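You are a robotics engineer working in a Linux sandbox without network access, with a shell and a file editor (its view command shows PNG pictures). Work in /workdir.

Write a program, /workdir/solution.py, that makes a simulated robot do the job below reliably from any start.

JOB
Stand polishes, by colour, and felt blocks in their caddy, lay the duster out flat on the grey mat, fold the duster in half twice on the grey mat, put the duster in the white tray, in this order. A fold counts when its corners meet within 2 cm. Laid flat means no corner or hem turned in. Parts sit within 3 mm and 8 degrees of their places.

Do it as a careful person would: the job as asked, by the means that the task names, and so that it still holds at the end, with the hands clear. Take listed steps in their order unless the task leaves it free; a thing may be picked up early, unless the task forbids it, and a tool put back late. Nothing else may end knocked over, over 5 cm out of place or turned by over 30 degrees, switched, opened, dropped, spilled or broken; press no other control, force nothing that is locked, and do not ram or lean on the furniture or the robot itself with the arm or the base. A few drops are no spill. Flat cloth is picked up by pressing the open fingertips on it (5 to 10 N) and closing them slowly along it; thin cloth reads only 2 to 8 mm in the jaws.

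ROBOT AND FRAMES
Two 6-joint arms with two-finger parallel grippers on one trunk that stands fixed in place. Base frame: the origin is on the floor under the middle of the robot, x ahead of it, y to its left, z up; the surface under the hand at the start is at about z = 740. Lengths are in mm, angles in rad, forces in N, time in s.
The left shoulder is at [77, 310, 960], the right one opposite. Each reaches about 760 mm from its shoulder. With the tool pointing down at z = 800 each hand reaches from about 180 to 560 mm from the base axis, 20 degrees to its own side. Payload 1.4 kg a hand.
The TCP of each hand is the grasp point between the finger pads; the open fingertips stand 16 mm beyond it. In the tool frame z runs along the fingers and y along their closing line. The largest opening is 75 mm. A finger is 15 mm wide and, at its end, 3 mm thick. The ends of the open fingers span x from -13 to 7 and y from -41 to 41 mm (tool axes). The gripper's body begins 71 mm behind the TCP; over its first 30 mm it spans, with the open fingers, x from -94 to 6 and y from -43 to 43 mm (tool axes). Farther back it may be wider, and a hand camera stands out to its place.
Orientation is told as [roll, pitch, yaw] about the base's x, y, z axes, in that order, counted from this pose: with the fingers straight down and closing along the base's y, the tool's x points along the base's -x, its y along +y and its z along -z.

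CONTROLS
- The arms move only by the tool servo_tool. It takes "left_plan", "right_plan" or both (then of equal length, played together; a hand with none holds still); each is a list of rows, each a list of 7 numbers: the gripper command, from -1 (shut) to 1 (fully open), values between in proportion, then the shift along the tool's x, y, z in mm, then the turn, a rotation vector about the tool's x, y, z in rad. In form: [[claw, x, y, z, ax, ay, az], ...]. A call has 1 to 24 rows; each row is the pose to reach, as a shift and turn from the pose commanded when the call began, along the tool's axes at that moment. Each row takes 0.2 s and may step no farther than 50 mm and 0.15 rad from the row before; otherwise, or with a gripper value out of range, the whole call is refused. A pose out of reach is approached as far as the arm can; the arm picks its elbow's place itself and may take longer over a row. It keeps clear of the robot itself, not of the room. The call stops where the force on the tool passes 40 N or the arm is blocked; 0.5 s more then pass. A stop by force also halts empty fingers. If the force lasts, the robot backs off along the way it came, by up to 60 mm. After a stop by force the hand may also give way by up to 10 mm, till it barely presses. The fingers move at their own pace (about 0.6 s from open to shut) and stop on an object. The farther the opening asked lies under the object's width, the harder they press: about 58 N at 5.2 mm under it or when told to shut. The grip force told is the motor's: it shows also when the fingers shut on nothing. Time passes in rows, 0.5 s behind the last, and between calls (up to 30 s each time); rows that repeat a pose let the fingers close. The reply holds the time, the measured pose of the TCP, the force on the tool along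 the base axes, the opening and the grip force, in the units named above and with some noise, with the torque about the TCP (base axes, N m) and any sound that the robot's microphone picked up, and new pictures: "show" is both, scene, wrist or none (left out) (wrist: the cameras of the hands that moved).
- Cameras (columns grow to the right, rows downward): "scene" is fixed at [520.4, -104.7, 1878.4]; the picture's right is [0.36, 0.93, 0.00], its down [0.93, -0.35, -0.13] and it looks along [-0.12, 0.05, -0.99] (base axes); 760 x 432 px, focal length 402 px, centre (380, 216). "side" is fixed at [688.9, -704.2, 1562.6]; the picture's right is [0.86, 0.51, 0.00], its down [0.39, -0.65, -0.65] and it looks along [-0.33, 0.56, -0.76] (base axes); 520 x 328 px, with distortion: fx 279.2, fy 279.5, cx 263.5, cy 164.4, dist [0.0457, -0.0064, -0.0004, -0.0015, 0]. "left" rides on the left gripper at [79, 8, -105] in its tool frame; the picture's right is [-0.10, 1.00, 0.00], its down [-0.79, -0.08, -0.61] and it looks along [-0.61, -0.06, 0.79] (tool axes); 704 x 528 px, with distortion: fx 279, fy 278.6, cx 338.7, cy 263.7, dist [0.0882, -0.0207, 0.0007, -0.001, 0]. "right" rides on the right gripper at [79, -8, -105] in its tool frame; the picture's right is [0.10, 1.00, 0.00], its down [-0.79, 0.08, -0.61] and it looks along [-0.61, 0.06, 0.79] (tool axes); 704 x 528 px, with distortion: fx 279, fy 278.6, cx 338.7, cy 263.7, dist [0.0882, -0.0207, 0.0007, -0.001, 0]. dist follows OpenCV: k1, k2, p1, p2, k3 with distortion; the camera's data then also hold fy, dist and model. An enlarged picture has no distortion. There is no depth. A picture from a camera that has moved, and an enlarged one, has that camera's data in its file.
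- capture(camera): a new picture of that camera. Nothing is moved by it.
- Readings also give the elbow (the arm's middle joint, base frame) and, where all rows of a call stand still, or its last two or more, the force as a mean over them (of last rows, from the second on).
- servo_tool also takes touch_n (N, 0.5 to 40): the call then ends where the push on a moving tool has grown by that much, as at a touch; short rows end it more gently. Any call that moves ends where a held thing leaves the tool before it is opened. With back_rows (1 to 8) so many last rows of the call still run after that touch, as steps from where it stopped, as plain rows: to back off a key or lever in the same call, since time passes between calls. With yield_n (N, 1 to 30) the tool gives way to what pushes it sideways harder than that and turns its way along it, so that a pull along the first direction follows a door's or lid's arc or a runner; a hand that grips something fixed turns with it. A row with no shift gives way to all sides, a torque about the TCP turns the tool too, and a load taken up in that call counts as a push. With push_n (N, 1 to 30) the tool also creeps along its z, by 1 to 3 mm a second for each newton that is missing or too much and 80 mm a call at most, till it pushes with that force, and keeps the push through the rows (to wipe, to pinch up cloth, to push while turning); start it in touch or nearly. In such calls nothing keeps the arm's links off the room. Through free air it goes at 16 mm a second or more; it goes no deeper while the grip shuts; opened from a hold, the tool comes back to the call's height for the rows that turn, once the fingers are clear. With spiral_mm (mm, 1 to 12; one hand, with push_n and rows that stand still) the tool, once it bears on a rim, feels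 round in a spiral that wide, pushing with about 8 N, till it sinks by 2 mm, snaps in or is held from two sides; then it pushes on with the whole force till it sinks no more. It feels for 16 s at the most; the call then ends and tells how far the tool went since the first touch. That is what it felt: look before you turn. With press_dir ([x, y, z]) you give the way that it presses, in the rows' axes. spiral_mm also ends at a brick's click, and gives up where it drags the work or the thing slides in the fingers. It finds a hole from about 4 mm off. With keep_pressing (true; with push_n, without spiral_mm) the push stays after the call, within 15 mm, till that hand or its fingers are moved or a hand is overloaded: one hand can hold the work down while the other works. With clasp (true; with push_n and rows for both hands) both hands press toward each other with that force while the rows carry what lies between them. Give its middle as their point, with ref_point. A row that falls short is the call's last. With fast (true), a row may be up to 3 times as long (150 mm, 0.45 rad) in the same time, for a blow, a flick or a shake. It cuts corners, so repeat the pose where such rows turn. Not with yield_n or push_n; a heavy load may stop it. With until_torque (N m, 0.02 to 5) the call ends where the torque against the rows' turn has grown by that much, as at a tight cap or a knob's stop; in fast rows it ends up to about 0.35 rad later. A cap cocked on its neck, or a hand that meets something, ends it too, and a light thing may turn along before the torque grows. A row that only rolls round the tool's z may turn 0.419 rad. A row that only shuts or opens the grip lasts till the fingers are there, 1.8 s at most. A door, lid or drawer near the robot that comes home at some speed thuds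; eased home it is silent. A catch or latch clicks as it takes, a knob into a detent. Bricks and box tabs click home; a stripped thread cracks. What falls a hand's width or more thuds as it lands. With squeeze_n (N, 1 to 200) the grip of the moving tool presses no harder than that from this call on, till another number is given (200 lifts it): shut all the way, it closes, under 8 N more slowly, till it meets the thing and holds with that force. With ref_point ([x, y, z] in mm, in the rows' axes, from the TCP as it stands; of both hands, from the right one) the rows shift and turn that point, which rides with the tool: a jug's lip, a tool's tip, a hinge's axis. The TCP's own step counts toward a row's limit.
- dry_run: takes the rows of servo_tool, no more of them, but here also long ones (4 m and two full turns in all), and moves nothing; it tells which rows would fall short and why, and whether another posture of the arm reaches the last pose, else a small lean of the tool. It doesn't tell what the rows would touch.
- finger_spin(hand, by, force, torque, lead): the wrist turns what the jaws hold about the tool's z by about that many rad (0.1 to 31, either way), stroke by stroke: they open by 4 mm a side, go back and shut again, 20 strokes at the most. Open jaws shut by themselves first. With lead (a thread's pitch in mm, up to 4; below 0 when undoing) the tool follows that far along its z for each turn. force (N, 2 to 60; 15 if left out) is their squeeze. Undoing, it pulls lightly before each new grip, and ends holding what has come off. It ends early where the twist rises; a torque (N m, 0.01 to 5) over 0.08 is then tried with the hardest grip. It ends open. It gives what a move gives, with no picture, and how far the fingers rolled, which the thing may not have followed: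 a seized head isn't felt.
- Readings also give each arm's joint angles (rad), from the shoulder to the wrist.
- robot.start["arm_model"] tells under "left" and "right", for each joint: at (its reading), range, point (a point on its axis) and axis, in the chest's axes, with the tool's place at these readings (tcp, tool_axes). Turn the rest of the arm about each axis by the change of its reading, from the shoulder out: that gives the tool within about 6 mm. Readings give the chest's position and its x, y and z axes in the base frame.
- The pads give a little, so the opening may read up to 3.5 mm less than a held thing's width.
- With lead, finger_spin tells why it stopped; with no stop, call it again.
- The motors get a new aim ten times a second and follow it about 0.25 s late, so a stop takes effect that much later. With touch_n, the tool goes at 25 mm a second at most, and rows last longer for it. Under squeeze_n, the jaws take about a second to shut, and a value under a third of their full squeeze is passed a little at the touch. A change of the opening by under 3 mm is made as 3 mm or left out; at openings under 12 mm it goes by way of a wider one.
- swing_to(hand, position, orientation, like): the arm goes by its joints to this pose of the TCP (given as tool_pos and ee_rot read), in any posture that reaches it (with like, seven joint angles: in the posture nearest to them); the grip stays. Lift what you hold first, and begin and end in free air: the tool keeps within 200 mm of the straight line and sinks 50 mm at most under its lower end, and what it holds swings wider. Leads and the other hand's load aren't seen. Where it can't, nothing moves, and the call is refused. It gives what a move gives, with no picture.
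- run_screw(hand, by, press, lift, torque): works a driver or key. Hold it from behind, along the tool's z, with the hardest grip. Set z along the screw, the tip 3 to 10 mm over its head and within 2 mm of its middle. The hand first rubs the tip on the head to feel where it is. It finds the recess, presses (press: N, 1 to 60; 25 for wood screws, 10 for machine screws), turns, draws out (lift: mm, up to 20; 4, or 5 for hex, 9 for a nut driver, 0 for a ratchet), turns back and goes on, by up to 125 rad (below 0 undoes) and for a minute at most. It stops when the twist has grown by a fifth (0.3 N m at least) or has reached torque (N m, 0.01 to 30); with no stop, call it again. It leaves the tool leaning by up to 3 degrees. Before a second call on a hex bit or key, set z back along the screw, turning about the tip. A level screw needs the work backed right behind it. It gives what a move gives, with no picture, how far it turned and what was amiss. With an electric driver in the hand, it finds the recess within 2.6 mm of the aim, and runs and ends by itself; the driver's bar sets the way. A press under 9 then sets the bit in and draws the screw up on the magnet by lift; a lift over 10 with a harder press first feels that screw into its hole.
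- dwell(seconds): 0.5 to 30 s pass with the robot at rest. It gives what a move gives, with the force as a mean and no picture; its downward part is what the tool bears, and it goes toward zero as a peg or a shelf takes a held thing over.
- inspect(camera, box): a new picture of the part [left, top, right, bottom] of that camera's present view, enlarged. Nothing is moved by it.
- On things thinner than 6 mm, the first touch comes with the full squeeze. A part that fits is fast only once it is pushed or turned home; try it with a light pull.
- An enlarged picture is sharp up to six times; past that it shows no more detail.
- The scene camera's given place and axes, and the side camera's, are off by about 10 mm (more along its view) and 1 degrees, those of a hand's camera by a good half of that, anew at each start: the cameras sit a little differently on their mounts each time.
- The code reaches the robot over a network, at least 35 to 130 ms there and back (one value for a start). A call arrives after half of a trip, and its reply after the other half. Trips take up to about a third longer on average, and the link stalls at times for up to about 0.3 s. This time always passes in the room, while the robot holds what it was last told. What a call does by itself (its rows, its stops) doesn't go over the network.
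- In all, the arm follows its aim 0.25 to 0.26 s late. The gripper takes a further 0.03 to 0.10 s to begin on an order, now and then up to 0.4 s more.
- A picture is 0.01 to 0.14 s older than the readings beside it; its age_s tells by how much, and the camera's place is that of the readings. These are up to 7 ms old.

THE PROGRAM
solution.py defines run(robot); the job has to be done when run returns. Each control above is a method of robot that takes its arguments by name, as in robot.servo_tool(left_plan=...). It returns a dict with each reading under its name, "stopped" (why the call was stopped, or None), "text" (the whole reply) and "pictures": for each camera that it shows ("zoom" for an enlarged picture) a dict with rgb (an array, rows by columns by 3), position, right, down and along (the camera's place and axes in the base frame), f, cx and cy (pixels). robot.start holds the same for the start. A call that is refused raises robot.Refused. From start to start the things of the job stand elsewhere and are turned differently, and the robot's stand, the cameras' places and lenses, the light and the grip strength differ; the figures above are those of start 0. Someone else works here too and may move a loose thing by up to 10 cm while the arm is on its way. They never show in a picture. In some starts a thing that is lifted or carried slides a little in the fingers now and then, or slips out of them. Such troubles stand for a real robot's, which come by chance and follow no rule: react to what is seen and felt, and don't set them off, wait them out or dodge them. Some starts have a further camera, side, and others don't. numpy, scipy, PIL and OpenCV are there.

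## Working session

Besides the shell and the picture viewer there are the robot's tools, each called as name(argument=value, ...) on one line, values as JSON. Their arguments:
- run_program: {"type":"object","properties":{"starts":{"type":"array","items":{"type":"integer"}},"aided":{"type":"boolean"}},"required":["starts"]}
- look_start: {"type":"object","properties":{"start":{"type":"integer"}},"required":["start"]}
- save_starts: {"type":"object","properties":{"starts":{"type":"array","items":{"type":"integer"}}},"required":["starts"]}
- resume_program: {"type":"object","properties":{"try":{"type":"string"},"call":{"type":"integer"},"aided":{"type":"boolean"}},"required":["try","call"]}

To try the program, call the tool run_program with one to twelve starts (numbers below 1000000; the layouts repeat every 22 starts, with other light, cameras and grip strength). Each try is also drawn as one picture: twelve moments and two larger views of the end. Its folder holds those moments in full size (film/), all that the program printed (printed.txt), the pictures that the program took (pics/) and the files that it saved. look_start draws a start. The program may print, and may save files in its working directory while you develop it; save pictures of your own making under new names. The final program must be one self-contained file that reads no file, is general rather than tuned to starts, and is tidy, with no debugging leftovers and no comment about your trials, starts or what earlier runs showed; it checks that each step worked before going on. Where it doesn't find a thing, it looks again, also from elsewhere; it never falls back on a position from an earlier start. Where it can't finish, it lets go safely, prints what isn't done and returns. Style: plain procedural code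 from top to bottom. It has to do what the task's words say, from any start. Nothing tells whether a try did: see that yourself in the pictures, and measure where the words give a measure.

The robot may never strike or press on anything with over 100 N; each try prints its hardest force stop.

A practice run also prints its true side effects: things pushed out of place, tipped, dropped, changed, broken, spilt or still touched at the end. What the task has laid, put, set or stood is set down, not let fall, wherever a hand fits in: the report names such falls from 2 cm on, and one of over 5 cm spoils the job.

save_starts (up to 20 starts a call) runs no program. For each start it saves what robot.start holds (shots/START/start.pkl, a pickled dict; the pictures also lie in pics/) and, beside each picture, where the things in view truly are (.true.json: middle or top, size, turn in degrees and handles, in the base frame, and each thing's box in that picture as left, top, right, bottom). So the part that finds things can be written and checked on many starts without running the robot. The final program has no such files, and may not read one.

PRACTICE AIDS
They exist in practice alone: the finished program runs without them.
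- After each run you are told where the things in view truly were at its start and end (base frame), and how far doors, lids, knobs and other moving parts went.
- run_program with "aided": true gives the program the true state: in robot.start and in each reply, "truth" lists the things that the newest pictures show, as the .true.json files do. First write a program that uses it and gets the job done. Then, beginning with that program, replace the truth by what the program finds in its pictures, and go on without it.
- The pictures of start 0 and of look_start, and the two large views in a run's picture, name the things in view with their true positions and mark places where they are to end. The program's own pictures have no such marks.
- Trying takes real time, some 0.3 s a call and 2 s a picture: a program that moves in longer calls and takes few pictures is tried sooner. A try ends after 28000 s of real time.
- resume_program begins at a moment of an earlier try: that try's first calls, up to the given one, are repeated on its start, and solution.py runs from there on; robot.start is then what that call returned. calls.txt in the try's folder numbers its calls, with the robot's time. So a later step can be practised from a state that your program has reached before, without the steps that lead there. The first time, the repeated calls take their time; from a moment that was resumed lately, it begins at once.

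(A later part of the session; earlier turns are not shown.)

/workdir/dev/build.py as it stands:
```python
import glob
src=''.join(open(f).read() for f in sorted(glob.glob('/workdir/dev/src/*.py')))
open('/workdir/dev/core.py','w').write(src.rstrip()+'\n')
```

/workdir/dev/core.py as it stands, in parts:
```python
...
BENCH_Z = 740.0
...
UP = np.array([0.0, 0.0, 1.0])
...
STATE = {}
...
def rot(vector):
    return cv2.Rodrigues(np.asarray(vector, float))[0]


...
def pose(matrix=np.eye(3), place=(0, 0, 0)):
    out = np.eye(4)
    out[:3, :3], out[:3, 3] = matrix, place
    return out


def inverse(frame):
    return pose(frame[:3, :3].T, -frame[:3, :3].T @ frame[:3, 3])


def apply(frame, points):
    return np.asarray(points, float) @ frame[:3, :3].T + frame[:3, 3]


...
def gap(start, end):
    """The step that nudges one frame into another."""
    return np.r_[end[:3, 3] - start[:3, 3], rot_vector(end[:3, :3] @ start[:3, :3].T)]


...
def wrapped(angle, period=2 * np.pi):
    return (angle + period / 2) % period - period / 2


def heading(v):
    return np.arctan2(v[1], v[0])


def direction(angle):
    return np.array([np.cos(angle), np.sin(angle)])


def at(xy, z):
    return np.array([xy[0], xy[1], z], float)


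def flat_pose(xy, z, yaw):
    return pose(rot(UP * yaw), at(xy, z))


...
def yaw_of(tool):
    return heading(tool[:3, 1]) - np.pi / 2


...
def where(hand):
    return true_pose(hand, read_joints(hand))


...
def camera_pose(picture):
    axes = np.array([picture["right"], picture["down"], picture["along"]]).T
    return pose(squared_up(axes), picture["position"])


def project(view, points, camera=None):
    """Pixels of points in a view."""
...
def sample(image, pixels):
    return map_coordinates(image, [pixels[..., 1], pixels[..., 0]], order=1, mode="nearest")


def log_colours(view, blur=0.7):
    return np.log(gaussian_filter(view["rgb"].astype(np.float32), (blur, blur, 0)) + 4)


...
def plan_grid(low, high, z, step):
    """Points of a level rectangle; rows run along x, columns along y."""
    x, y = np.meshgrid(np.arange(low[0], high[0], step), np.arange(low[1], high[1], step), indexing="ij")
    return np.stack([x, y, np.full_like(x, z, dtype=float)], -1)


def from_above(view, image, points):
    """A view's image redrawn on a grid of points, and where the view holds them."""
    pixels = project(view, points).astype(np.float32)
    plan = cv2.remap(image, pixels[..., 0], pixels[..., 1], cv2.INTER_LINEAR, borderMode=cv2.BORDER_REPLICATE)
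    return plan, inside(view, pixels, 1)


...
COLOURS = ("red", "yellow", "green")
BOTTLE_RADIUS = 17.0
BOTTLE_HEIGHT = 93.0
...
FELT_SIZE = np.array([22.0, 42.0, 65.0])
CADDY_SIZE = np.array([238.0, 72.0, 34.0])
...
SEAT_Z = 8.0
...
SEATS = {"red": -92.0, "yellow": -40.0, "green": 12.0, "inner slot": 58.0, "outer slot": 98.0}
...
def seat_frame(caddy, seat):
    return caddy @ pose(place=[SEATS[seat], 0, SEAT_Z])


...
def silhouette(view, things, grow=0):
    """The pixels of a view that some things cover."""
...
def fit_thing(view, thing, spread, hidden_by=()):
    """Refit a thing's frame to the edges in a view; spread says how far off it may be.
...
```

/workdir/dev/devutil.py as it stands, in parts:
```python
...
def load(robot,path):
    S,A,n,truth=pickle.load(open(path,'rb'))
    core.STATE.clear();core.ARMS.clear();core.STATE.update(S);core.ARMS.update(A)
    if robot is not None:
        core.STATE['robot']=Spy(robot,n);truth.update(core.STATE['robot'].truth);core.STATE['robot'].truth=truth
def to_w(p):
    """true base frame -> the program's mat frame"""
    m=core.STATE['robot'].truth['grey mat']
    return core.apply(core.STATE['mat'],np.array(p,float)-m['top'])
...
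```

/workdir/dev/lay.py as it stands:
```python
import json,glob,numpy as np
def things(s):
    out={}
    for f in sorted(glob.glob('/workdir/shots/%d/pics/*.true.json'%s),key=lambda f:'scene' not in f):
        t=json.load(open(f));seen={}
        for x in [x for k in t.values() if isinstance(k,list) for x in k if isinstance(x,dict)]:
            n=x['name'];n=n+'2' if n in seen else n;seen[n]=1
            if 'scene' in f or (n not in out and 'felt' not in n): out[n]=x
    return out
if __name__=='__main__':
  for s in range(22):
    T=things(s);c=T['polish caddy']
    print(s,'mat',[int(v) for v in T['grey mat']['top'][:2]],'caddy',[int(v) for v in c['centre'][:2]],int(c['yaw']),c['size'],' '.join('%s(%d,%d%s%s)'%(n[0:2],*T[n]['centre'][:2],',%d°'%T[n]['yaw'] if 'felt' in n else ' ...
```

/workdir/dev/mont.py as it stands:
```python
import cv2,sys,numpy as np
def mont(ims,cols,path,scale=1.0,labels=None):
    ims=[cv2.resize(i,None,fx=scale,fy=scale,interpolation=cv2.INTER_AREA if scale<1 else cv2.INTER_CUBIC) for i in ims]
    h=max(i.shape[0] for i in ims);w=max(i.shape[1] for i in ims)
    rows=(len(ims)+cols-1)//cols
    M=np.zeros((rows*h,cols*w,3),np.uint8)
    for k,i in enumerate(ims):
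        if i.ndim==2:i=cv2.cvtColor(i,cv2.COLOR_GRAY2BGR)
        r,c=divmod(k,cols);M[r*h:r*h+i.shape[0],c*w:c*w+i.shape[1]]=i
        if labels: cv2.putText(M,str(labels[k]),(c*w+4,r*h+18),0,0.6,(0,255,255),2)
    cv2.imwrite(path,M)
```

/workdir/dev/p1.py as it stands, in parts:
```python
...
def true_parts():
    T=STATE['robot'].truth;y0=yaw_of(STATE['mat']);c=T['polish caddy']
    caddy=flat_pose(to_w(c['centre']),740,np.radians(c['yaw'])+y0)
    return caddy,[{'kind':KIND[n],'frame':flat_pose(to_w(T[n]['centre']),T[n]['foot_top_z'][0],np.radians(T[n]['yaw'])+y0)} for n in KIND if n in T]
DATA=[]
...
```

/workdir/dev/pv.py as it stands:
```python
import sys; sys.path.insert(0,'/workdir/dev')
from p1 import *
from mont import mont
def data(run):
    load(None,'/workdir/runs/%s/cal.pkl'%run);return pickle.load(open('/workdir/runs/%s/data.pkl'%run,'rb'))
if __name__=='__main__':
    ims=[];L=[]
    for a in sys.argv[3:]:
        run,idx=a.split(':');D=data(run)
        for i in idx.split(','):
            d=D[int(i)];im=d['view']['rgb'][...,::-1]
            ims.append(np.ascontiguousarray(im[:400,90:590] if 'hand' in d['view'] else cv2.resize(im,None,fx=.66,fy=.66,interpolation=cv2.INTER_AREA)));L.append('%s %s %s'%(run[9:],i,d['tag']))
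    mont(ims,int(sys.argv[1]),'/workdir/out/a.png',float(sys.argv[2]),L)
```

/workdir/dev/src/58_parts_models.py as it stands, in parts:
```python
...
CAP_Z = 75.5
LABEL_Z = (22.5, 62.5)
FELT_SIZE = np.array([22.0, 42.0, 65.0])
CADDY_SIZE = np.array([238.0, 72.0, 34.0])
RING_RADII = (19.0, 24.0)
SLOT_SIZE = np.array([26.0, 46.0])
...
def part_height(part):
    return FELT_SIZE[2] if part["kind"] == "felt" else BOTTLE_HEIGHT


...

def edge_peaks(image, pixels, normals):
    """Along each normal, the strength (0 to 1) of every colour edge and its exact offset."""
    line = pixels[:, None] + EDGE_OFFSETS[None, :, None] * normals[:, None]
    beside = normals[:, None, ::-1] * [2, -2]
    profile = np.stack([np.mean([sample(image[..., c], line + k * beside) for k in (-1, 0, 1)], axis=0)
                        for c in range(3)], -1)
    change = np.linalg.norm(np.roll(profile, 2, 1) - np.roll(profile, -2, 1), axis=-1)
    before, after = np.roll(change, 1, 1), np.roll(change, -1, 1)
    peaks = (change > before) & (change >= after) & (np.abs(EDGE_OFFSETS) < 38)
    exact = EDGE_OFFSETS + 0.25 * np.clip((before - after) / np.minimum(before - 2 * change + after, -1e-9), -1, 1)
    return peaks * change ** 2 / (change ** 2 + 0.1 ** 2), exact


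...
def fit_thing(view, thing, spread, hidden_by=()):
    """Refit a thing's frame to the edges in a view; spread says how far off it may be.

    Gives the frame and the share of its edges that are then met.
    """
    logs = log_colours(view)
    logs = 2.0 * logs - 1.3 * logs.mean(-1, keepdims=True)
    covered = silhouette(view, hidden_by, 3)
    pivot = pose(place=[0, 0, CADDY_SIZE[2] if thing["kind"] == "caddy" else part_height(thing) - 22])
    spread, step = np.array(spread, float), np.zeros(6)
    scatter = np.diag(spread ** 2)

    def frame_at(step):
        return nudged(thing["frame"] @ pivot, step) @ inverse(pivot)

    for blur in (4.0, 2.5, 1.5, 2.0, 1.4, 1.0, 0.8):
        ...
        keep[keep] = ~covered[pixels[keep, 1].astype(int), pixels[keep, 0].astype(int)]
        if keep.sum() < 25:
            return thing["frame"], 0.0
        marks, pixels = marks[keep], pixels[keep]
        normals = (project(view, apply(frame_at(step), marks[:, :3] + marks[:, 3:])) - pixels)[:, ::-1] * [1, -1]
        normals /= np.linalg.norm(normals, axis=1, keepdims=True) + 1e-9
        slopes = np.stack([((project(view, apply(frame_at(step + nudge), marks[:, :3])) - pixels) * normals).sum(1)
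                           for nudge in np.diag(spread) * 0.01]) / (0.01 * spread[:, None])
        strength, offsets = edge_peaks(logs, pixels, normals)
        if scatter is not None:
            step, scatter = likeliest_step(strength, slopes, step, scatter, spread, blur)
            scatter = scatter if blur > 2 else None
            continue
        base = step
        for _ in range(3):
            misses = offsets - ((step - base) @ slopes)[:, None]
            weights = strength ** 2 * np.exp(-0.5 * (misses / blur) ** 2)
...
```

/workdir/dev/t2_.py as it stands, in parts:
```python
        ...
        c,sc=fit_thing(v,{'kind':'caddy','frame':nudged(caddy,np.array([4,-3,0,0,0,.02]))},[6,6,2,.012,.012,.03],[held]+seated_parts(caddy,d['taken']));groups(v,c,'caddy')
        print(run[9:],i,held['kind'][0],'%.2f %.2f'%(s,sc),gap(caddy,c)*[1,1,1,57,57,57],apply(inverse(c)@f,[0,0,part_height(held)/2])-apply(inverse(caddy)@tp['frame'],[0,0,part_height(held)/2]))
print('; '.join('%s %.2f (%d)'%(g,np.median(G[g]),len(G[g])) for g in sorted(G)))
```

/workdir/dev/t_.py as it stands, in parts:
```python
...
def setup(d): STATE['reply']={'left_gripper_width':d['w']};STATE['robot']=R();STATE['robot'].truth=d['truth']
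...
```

```bash
cd /workdir/dev; python3 - <<'P'
f='src/58_parts_models.py';s=open(f).read()
s=s.replace('RING_RADII = (19.0, 24.0)','RING_RADII = (19.0, 23.5)').replace('LABEL_Z = (22.5, 62.5)','LABEL_Z = (23.0, 62.5)')
s=s.replace('''    change = np.linalg.norm(np.roll(profile, 2, 1) - np.roll(profile, -2, 1), axis=-1)
''','''    steps = (np.roll(profile, 2, 1) - np.roll(profile, -2, 1)) / (gaussian_filter(profile, (0, 16, 0)) + 10)
    change = np.linalg.norm(2.0 * steps - 1.3 * steps.mean(-1, keepdims=True), axis=-1)
''')
s=s.replace('''    logs = log_colours(view)
    logs = 2.0 * logs - 1.3 * logs.mean(-1, keepdims=True)
''','''    image = gaussian_filter(view["rgb"].astype(np.float32), (0.7, 0.7, 0))
''').replace('edge_peaks(logs,','edge_peaks(image,')
open(f,'w').write(s)
s=open('t2_.py').read()
s=s.replace("apply(inverse(c)@f,[0,0,part_height(held)/2])-apply(inverse(caddy)@tp['frame'],[0,0,part_height(held)/2]))","(lambda e:np.array([e@fw,e@[-fw[1],fw[0],0],e[2]]))(caddy[:3,:3]@(apply(inverse(c)@f,[0,0,part_height(held)/2])-apply(inverse(caddy)@tp['frame'],[0,0,part_height(held)/2]))),'pitch %.1f'%(57*f[:3,2]@fw),tp['tilt'])").replace("        f,s=fit","        fw=at(direction(yaw_of(d['tool'])),0)\n        f,s=fit").replace("gap(caddy,c)*[1,1,1,57,57,57],","")
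open('t2_.py','w').write(s)
s=open('p1.py').read()
s=s.replace("flat_pose(to_w(T[n]['centre']),T[n]['foot_top_z'][0],np.radians(T[n]['yaw'])+y0)}","flat_pose(to_w(T[n]['centre']),T[n]['centre'][2]-T[n]['size'][2]/2+.3,np.radians(T[n]['yaw'])+y0),'tilt':T[n]['tilt']}")
open('p1.py','w').write(s)
P
python3 build.py; python3 t2_.py
```

```text
5 2 f 0.82 0.88 [ 2.7  0.7 -1.3] pitch 1.5 1
5 5 f 0.79 0.86 [-0.6 -0.5  1.8] pitch -0.1 1
5 8 y 0.79 0.90 [-0.9  1.   2.5] pitch 0.5 2
5 11 r 0.80 0.88 [-0.8  1.3  0.9] pitch 0.1 1
5 14 g 0.84 0.88 [-1.1  1.5  3.3] pitch -0.1 1
19 2 f 0.82 0.85 [ 3.5  0.6 -1.5] pitch 1.9 0
19 5 f 0.81 0.87 [-0.3  0.4 -1.7] pitch -1.4 3
19 8 y 0.74 0.87 [ 2.7  0.6 -2.3] pitch 1.4 1
19 11 r 0.81 0.84 [-1.1  1.7  0.4] pitch -0.2 1
19 14 g 0.75 0.88 [ 1.5  2.1 -0.8] pitch 2.2 1
3 2 f 0.79 0.87 [ 4.1 -0.7 -1.3] pitch 1.9 1
3 8 f 0.86 0.90 [-2.6 -0.6  1. ] pitch 0.5 2
3 11 y 0.76 0.88 [ 3.1 -1.2 -2.9] pitch 0.3 3
3 14 r 0.76 0.86 [ 2.  -1.1 -3.1] pitch 1.6 1
3 17 g 0.79 0.88 [ 0.9 -0.3  1.1] pitch 0.3 1
11 2 f 0.72 0.82 [-2.4 -0.4  2.4] pitch -0.8 1
11 5 f 0.82 0.85 [-1.1 -0.1 -1.1] pitch -2.7 1
11 8 y 0.75 0.86 [ 1.2 -1.4 -3.1] pitch 1.1 0
11 11 r 0.85 0.86 [ 0.3 -0.6 -1.6] pitch -0.1 1
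11 14 g 0.80 0.90 [-1.9 -2.   1.9] pitch -0.3 1
7 2 f 0.86 0.89 [ 3.7  0.4 -1.5] pitch 1.9 2
7 5 f 0.77 0.89 [ 0.4 -0.4  0.8] pitch -0.2 0
7 8 y 0.81 0.91 [ 3.4  0.3 -1.2] pitch -0.2 1
7 11 r 0.80 0.92 [ 0.6 -0.   1.1] pitch -1.1 1
7 14 g 0.82 0.91 [ 0.8 -0.3  1.8] pitch -0.8 0
13 2 f 0.80 0.82 [-3.8  0.9 -0. ] pitch 0.4 1
13 5 f 0.73 0.81 [-2.1  0.9  3. ] pitch 2.1 1
13 8 y 0.80 0.86 [-1.4  0.3  0.4] pitch -0.6 1
13 11 r 0.83 0.86 [-1.3 -0.6  0.9] pitch 0.2 1
R11 0.20 (2); R17 0.14 (409); captop -0.25 (131); end+1 -0.14 (126); end-1 0.20 (190); gr19 x+1 0.41 (94); gr19 x-1 0.26 (92); gr19 y 0.33 (142); gr24 x+1 -0.18 (95); gr24 x-1 -0.17 (123); gr24 y -0.13 (169); inner slot x+1 0.23 (39); inner slot x-1 0.02 (62); inner slot y 0.15 (55); outer slot x+1 -0.17 (67); outer slot x-1 -0.40 (54); outer slot y 0.00 (63); rr19 x+1 0.11 (74); rr19 x-1 0.03 (81); rr19 y 0.12 (142); rr23 x+1 -0.16 (31); rr23 x-1 -0.35 (13); rr23 y -0.24 (47); rr24 x+1 -0.07 (65); rr24 x-1 -0.39 (63); rr24 y -0.24 (108); side 0.03 (1394); yr19 x+1 0.11 (79); yr19 x-1 0.18 (48); yr19 y 0.02 (84); yr23 y -0.20 (29); yr24 x+1 -0.17 (100); yr24 x-1 -0.13 (81); yr24 y -0.17 (70); z0.0 0.29 (153); z23.0 -0.38 (157); z62.5 0.24 (179); z75.5 -0.01 (155)
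```

```bash
cd /workdir/dev; cat > t3_.py <<'P'
from pv import *
from lay import things
import json,glob
from PIL import Image
from core import *
R={}
for s in range(40):
    st=pickle.load(open('/workdir/shots/%d/start.pkl'%s,'rb'));p=st['pictures']['scene'];v=dict(p,pose=camera_pose(p));T=things(s)
    L=log_colours(v,.4);F=np.stack([L[...,0]-L[...,1],L[...,1]-L[...,2],L.mean(-1)],-1)
    m=np.array(T['grey mat']['top']);g=plan_grid(m[:2]+[-180,230],m[:2]+[200,560],740,10);pl,seen=from_above(v,F,g);ref=np.median(pl[seen],0)
    R.setdefault('bench',[]).append(ref)
    pl,seen=from_above(v,F,plan_grid(m[:2]-150,m[:2]+150,740,10));R.setdefault('mat',[]).append(np.median(pl[seen],0)-ref)
    b=T['polish caddy']['box'];pa=F[b[1]:b[3],b[0]:b[2]].reshape(-1,3)-ref;pa=pa[pa[:,0]>.4];R.setdefault('wood',[]).append(np.median(pa,0))
    for n in T:
        if 'felt' in n or n in('coarse polish','medium polish','fine polish'):
            b=T[n]['box'];pa=F[b[1]:b[3]+1,b[0]:b[2]+1].reshape(-1,3)-ref
            if not len(pa): continue
            k={'c':pa[:,0],'m':pa[:,1],'f':-pa[:,0]}[n[0]] if 'felt' not in n else pa[:,2]*(pa[:,0]>.1)*(pa[:,0]<.5)
            R.setdefault(n[:6],[]).append(pa[np.argsort(-k)[:8]].mean(0))
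np.set_printoptions(precision=2)
for k,v in R.items(): v=np.array(v);print(k,len(v),'med',np.median(v,0),'p5',np.percentile(v,4,0),'p95',np.percentile(v,96,0))
ims=[data('051_start%d'%s)[0]['view']['rgb'][...,::-1] for s in (0,3,5,11,13,16)]
mont(ims,3,'/workdir/out/a.png',.6)
P
python3 t3_.py
```

```text
bench 40 med [-0.2   0.08  4.55] p5 [-0.26  0.03  4.41] p95 [-0.15  0.12  4.68]
mat 40 med [ 0.17 -0.2  -0.07] p5 [ 0.15 -0.21 -0.15] p95 [ 0.18 -0.19 -0.02]
wood 40 med [0.48 0.16 0.16] p5 [0.44 0.15 0.07] p95 [0.49 0.18 0.25]
coarse 40 med [ 1.11 -0.16 -0.21] p5 [ 0.82 -0.24 -0.85] p95 [ 1.37 -0.06  0.32]
medium 40 med [0.37 0.71 0.42] p5 [ 0.25  0.33 -0.73] p95 [0.43 1.13 0.74]
fine p 40 med [-0.55  0.29 -0.29] p5 [-0.76  0.15 -0.97] p95 [-0.37  0.41  0.16]
felt b 80 med [ 0.18 -0.12  0.38] p5 [ 0.15 -0.14  0.03] p95 [ 0.2  -0.09  0.53]
```

View /workdir/out/a.png

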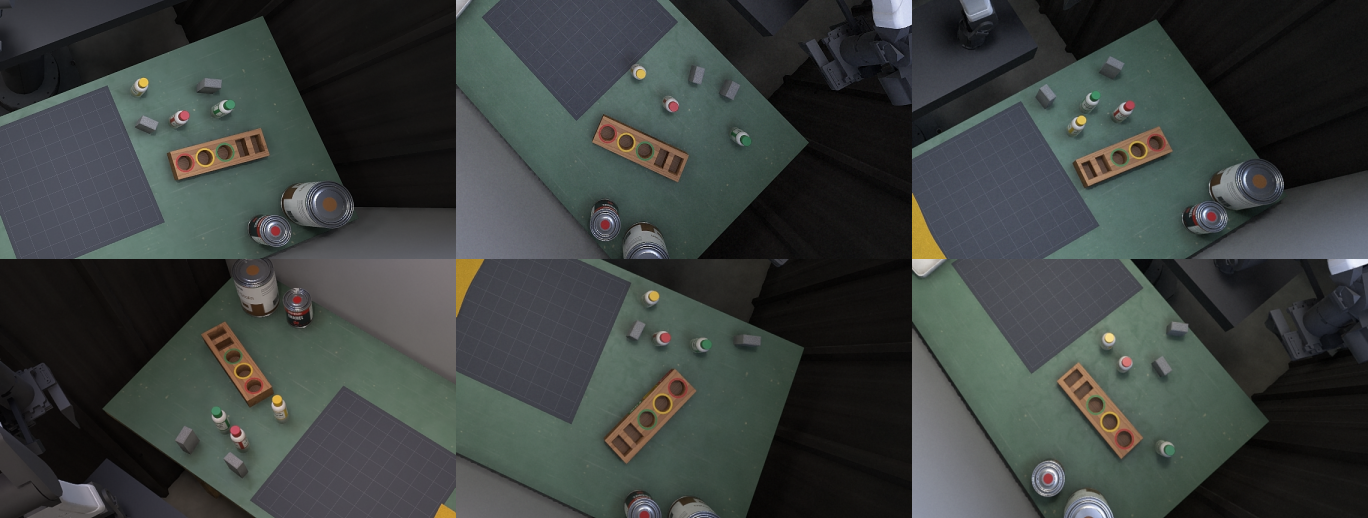

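```bash
cd /workdir/dev; cat > src/60_parts_survey.py <<'P'
# ---------------------------------------------------------------- finding the parts

PLAN_STEP = 1.5


def ramp(values, start, end):
    return np.clip((values - start) / (end - start), 0, 1)


def colour_classes(view):
    """How much each pixel looks like each material; hues are counted from the bench's."""
    logs, middle = log_colours(view), STATE["mat"][:2, 3]
    hues = np.stack([logs[..., 0] - logs[..., 1], logs[..., 1] - logs[..., 2], logs.mean(-1)], -1)
    plan, seen = from_above(view, hues, plan_grid(middle + [-190, -600], middle + [300, 600], BENCH_Z, 10))
    bench = plan[seen & (plan[..., 0] < -0.08)]
    warm, sunny, light = np.moveaxis(hues - (np.median(bench, axis=0) if len(bench) else 0), -1, 0)
    grey = ramp(np.abs(warm - 0.18), 0.12, 0.07) * ramp(np.abs(sunny + 0.13), 0.14, 0.09)
    return {"red": ramp(warm - 1.2 * sunny, 0.45, 0.65) * ramp(sunny, 0.12, 0.04),
            "yellow": ramp(sunny, 0.25, 0.42) * ramp(warm, 0.05, 0.2),
            "green": ramp(warm - 0.5 * sunny, -0.15, -0.32),
            "wood": ramp(warm, 0.28, 0.38) * ramp(sunny, -0.02, 0.06) * ramp(sunny, 0.5, 0.35),
            "grey": grey * ramp(light, -0.35, -0.1), "white": grey * ramp(light, 0.1, 0.4)}


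def parts_area():
    middle = STATE["mat"][:2, 3]
    return middle + [-235, 0], middle + [285, 660]


def pattern_points(half, yaw):
    """The points of a square template, in the axes of a thing turned by yaw."""
    count = int(half / PLAN_STEP) + 1
    return plan_grid([-count] * 2, [count + 1] * 2, 0, 1.0) @ rot(UP * yaw) * PLAN_STEP


def mean_under(plan, pattern):
    pattern = pattern.astype(np.float32)
    return cv2.filter2D(plan.astype(np.float32), -1, pattern / pattern.sum(), borderType=cv2.BORDER_CONSTANT)


def best_places(scores, points, count, apart):
    """The highest peaks in a stack of score maps, as (score, map's index, place)."""
    top, peaks = scores.max(0), []
    for _ in range(count):
        spot = np.unravel_index(top.argmax(), top.shape)
        peaks.append((top[spot], scores[:, spot[0], spot[1]].argmax(), points[spot]))
        top = np.where(np.linalg.norm(points - points[spot], axis=-1) < apart, -9, top)
    return peaks


def find_caddy(view, classes):
    """The caddy's frame, its x running from the red hole to the slots; or None."""
    points = plan_grid(*parts_area(), BENCH_Z + CADDY_SIZE[2], PLAN_STEP)
    plans = {name: np.multiply(*from_above(view, classes[name], points)) for name in ("wood", *COLOURS)}
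    solid, yaws, scores = sum(plans.values()).clip(0, 1), np.radians(np.arange(0, 180, 4)), []
    for yaw in yaws:
        beyond = (np.abs(pattern_points(135, yaw)[..., :2]) - CADDY_SIZE[:2] / 2).max(-1)
        scores.append(mean_under(solid, beyond < 0) - 0.5 * mean_under(plans["wood"], (beyond > 2) & (beyond < 10)))
    _, index, place = best_places(np.array(scores), points, 1, 0)[0]

    def colours_met(frame):
        return sum(sample(classes[name], project(view, apply(frame, plan_grid(
            (SEATS[name] - 24, -24), (SEATS[name] + 24, 24), CADDY_SIZE[2], 2.0)))).mean() for name in COLOURS)

    guess = max((flat_pose(place, BENCH_Z, yaws[index] + turn) for turn in (0, np.pi)), key=colours_met)
    frame, met = fit_thing(view, {"kind": "caddy", "frame": guess}, [5, 5, 0.3, 0.001, 0.001, 0.04])
    return flat_pose(frame[:2, 3], BENCH_Z, heading(frame[:3, 0])) if met > 0.55 and colours_met(frame) > 0.2 else None


def lying_frame(middle, yaw, length, edgewise=False):
    """The frame of a part that lies with its top toward yaw, and its x (or else its y) upright."""
    turn = rot(UP * yaw) @ rot([0, np.pi / 2, 0]) @ rot(UP * np.pi / 2 * edgewise)
    return pose(turn, middle - turn[:, 2] * length / 2)


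def refined(view, part, hidden_by=()):
    """A part with its frame fitted to a view from above, and with the share of its edges met."""
    frame, met = fit_thing(view, part, [3, 3, 0.7, 0.004, 0.004, 0.1], hidden_by)
    return dict(part, frame=frame, met=met)


def find_bottle(view, classes, colour, caddy):
    """The bottle with a cap of this colour, standing or lying; or None."""
    points = plan_grid(*parts_area(), BENCH_Z + BOTTLE_HEIGHT, PLAN_STEP)
    plan = np.multiply(*from_above(view, classes[colour], points))
    radii = np.linalg.norm(pattern_points(20, 0), axis=-1)
    scores = mean_under(plan, radii < 9) - mean_under(plan, (radii > 15) & (radii < 19))
    found = []
    for score, _, cap in best_places(scores[None], points, 3, 30):
        if score < 0.35:
            continue
        foot = SEAT_Z * (np.linalg.norm(seat_frame(caddy, colour)[:2, 3] - cap[:2]) < 12)
        ray = (cap - view["pose"][:3, 3]) / (view["pose"][2, 3] - cap[2])
        guesses = [flat_pose(cap - ray * foot, BENCH_Z + foot, 0)]
        low_cap = cap + ray * (BOTTLE_HEIGHT - BOTTLE_RADIUS)
        lying = [lying_frame(low_cap - at(38 * direction(yaw), 0), yaw, BOTTLE_HEIGHT) for yaw in np.arange(0, 6.28, 0.1)]
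        body = plan_grid((-1, -12), (0, 13), 0, 3.0)[0][:, None] + np.linspace((0, 0, 4), (0, 0, 70), 20)
        whites = [sample(classes["white"], project(view, apply(frame, body))).mean() for frame in lying]
        guesses += [lying[np.argmax(whites)]] * int(max(whites) > 0.4)
        found += [refined(view, {"kind": colour, "frame": guess}) for guess in guesses]
    body_shows = [part for part in found if part["met"] > 0.55 and part["frame"][0, 3] < STATE["mat"][0, 3] + 225]
    return max(body_shows, key=lambda part: part["met"], default=None)


def find_felts(view, classes, caddy, bottles):
    """The felt blocks, standing or lying."""
    free = classes["grey"] * ~silhouette(view, bottles, 1)
    yaws, found = np.radians(np.arange(0, 180, 10)), []
    for upright in (2, 1, 0):
        points = plan_grid(*parts_area(), BENCH_Z + FELT_SIZE[upright], PLAN_STEP)
        grey = np.multiply(*from_above(view, free, points)) * (points[..., 0] < STATE["mat"][0, 3] + 225)
        logs = from_above(view, log_colours(view, 1.0), points)[0]
        slopes = np.gradient(2.0 * logs - 1.0 * logs.mean(-1, keepdims=True), axis=(0, 1))
        half, scores = np.delete(FELT_SIZE, upright) / 2, []
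        for yaw in yaws:
            offsets = pattern_points(45, yaw)[..., :2]
            beyond = np.abs(offsets) - half
            sides = []
            for axis in (0, 1):
                across = direction(yaw + axis * np.pi / 2)
                edges = ramp(np.linalg.norm(slopes[0] * across[0] + slopes[1] * across[1], axis=-1), 0.02, 0.12)
                band = (np.abs(beyond[..., axis]) < 1.2) & (beyond[..., 1 - axis] < -2)
                sides += [mean_under(edges, band & (offsets[..., axis] * sign > 0)) for sign in (1, -1)]
            scores.append(mean_under(grey, beyond.max(-1) < -1.5) * (np.mean(sides, 0) + np.min(sides, 0)) / 2)
        for score, index, top in best_places(np.array(scores), points, 3, 22):
            if score < 0.35:
                continue
            if upright == 2:
                foot = SEAT_Z * any(np.linalg.norm(seat_frame(caddy, seat)[:2, 3] - top[:2]) < 12 for seat in SEATS)
                guess = flat_pose(top, BENCH_Z + foot, yaws[index])
            else:
                guess = lying_frame(top - UP * FELT_SIZE[upright] / 2, yaws[index] + np.pi / 2, FELT_SIZE[2], upright == 1)
            part = refined(view, {"kind": "felt", "frame": guess}, [{"kind": "caddy", "frame": caddy}] * 0)
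            found.append((score + part["met"], part))
    felts = []
    for score, part in sorted(found, key=lambda pair: -pair[0]):
        if score > 1.0 and all(np.linalg.norm(middle_of(part) - middle_of(other)) > 38 for other in felts):
            felts.append(dict(part, score=score))
    return felts[:2]


def middle_of(part):
    return apply(part["frame"], [0, 0, part_height(part) / 2])


def seat_of(part, caddy):
    """The seat that a part stands in, if it is one meant for it."""
    seats = [part["kind"]] if part["kind"] in COLOURS else [seat for seat in SEATS if seat not in COLOURS]
    return next((seat for seat in seats if part["frame"][2, 2] > 0.98
                 and np.linalg.norm(middle_of(part)[:2] - seat_frame(caddy, seat)[:2, 3]) < 8), None)


def find_parts(view):
    """The caddy and the parts that a view from above shows."""
    classes = colour_classes(view)
    caddy = find_caddy(view, classes)
    if caddy is None:
        return None, []
    bottles = [part for part in (find_bottle(view, classes, colour, caddy) for colour in COLOURS) if part]
    return caddy, bottles + find_felts(view, classes, caddy, bottles)
P
python3 build.py; cat > t4_.py <<'P'
from t_ import *
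for run in sys.argv[1:]:
    D=data(run)
    for d in D:
        if d['tag'] not in('scene','end'): continue
        setup(d);tc,tp=true_parts();t0=time.time();c,P=find_parts(d['view'])
        txt='caddy %s'%((gap(tc,c)*[1,1,1,1,1,57])[[0,1,5]] if c is not None else None)
        for p in P:
            q=min((q for q in tp if q['kind']==p['kind']),key=lambda q:np.linalg.norm(middle_of(q)-middle_of(p)))
            txt+=' | %s%s%s %.2f%s e%.0f%s'%(p['kind'][0],'' if p['frame'][2,2]>.9 else ' LY','*' if seat_of(p,c) else '',p['met'],'/%.2f'%(p['score']-p['met']) if 'score' in p else '',np.linalg.norm((middle_of(q)-middle_of(p))[:2]),' %.0f°'%np.degrees(wrapped(heading(p['frame'][:3,0])-heading(q['frame'][:3,0]),np.pi)) if p['kind']=='felt' else '')
        print(run[9:],txt,'%.0fs'%(time.time()-t0),flush=True)
P
export OMP_NUM_THREADS=1; python3 t4_.py 051_start0 051_start3 051_start5 051_start7 > /tmp/o0 & python3 t4_.py 051_start11 051_start13 051_start16 051_start19 > /tmp/o1; wait; cat /tmp/o0 /tmp/o1
```

```text
0 caddy [0.1 1.6 0.3] | r 0.80 e2 | y 0.77 e2 | g 0.81 e3 | f 0.78/1.00 e2 -0° | f 0.80/0.98 e1 0° 25s
0 caddy [-0.   2.2  0.4] | r 0.82 e2 | y* 0.85 e3 | g* 0.81 e3 | f* 0.80/1.00 e2 0° | f* 0.75/1.00 e1 1° 23s
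3 caddy [0.  1.7 0.4] | r 0.77 e2 | y 0.81 e3 | g 0.82 e3 | f 0.82/0.99 e1 -0° | f 0.78/1.00 e1 2° 25s
3 caddy [0.2 1.5 0.5] | r* 0.79 e2 | y* 0.84 e2 | g* 0.83 e2 | f* 0.83/1.00 e1 0° | f* 0.72/0.99 e1 -1° 22s
5 caddy [ 0.1  1.2 -0.1] | r 0.78 e3 | y 0.77 e3 | g 0.74 e3 | f 0.81/0.97 e1 1° | f 0.77/1.00 e2 -1° 21s
5 caddy [ 0.   1.2 -0. ] | r* 0.76 e3 | y* 0.78 e3 | g* 0.74 e3 | f* 0.84/0.99 e1 0° | f* 0.72/0.81 e0 1° 24s
7 caddy [-0.1  1.8  0. ] | r 0.70 e3 | y 0.76 e2 | g 0.76 e4 | f 0.78/0.98 e1 -0° | f 0.70/1.00 e2 0° 20s
7 caddy [-0.1  1.9  0.1] | r* 0.75 e4 | y* 0.73 e4 | f* 0.70/1.00 e1 0° | f* 0.63/0.99 e1 2° 21s
11 caddy [1.1 3.1 0.4] | r 0.74 e2 | y 0.70 e2 | g 0.67 e3 | f 0.86/1.00 e1 0° | f 0.83/1.00 e1 -1° 24s
11 caddy [ 0.2  3.2 -0.2] | r* 0.77 e3 | y* 0.67 e3 | g* 0.69 e3 | f LY 0.64/0.62 e26 -70° 22s
13 caddy [ 0.9  1.4 -0.2] | r 0.77 e2 | y 0.74 e2 | g 0.78 e3 | f 0.74/0.99 e1 2° | f 0.70/0.98 e1 -0° 24s
16 caddy [1.1 0.8 0. ] | r 0.72 e2 | g 0.78 e3 | f 0.83/0.96 e2 -0° | f 0.75/0.98 e2 1° 20s
16 caddy [ 0.2  0.8 -0.2] | r* 0.87 e2 | y LY 0.77 e1 | f* 0.81/1.00 e2 -1° | f LY 0.55/0.59 e9 2° 19s
19 caddy [-0.2  0.6  0.2] | r 0.79 e1 | y 0.78 e1 | g 0.81 e2 | f 0.82/0.97 e1 0° | f 0.71/0.98 e2 -2° 21s
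19 caddy [ 0.3  0.5 -0.4] | r* 0.87 e2 | y* 0.86 e2 | g* 0.82 e2 | f* 0.79/1.00 e1 1° | f* 0.77/1.00 e0 -2° 21s
```

```bash
cd /workdir; ls dev dev/src; wc -l dev/src/*.py dev/*.py; cat solution.py
```

```text
dev:
__pycache__
an.py
build.py
calfit.py
core.py
devutil.py
e2.py
exp.py
fr.py
kin.py
last.sh
lay.py
matfit.py
mont.py
multi.sh
p1.py
push.py
pv.py
q
show.sh
showr.sh
snaps.py
src
t1.py
t2_.py
t3_.py
t4_.py
t_.py

dev/src:
00_head.py
10_geometry.py
20_arm.py
30_motion.py
33_clearance.py
35_touch.py
40_camera.py
50_calibration.py
58_parts_models.py
60_parts_survey.py
62_parts_planning.py
70_duster_vision.py
75_duster_handling.py
80_folding.py
    40 dev/src/00_head.py
    81 dev/src/10_geometry.py
   129 dev/src/20_arm.py
   114 dev/src/30_motion.py
    63 dev/src/33_clearance.py
    22 dev/src/35_touch.py
   146 dev/src/40_camera.py
   153 dev/src/50_calibration.py
   165 dev/src/58_parts_models.py
   160 dev/src/60_parts_survey.py
   130 dev/src/62_parts_planning.py
    71 dev/src/70_duster_vision.py
   133 dev/src/75_duster_handling.py
    68 dev/src/80_folding.py
    17 dev/an.py
     3 dev/build.py
    38 dev/calfit.py
  1473 dev/core.py
    49 dev/devutil.py
   150 dev/e2.py
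   347 dev/exp.py
    12 dev/fr.py
    51 dev/kin.py
    13 dev/lay.py
    76 dev/matfit.py
    11 dev/mont.py
    41 dev/p1.py
     3 dev/push.py
    13 dev/pv.py
     4 dev/snaps.py
     8 dev/t1.py
    33 dev/t2_.py
    23 dev/t3_.py
    11 dev/t4_.py
    22 dev/t_.py
  3873 total
import sys,os; sys.path.insert(0,'/workdir/dev')
from p1 import *
def run(robot):
    begin(robot)
    for h in HANDS: set_up_arm(h)
    park(*HANDS);calibrate_scene_camera();calibrate_arm('left');save('cal')
    aided_parts()
```

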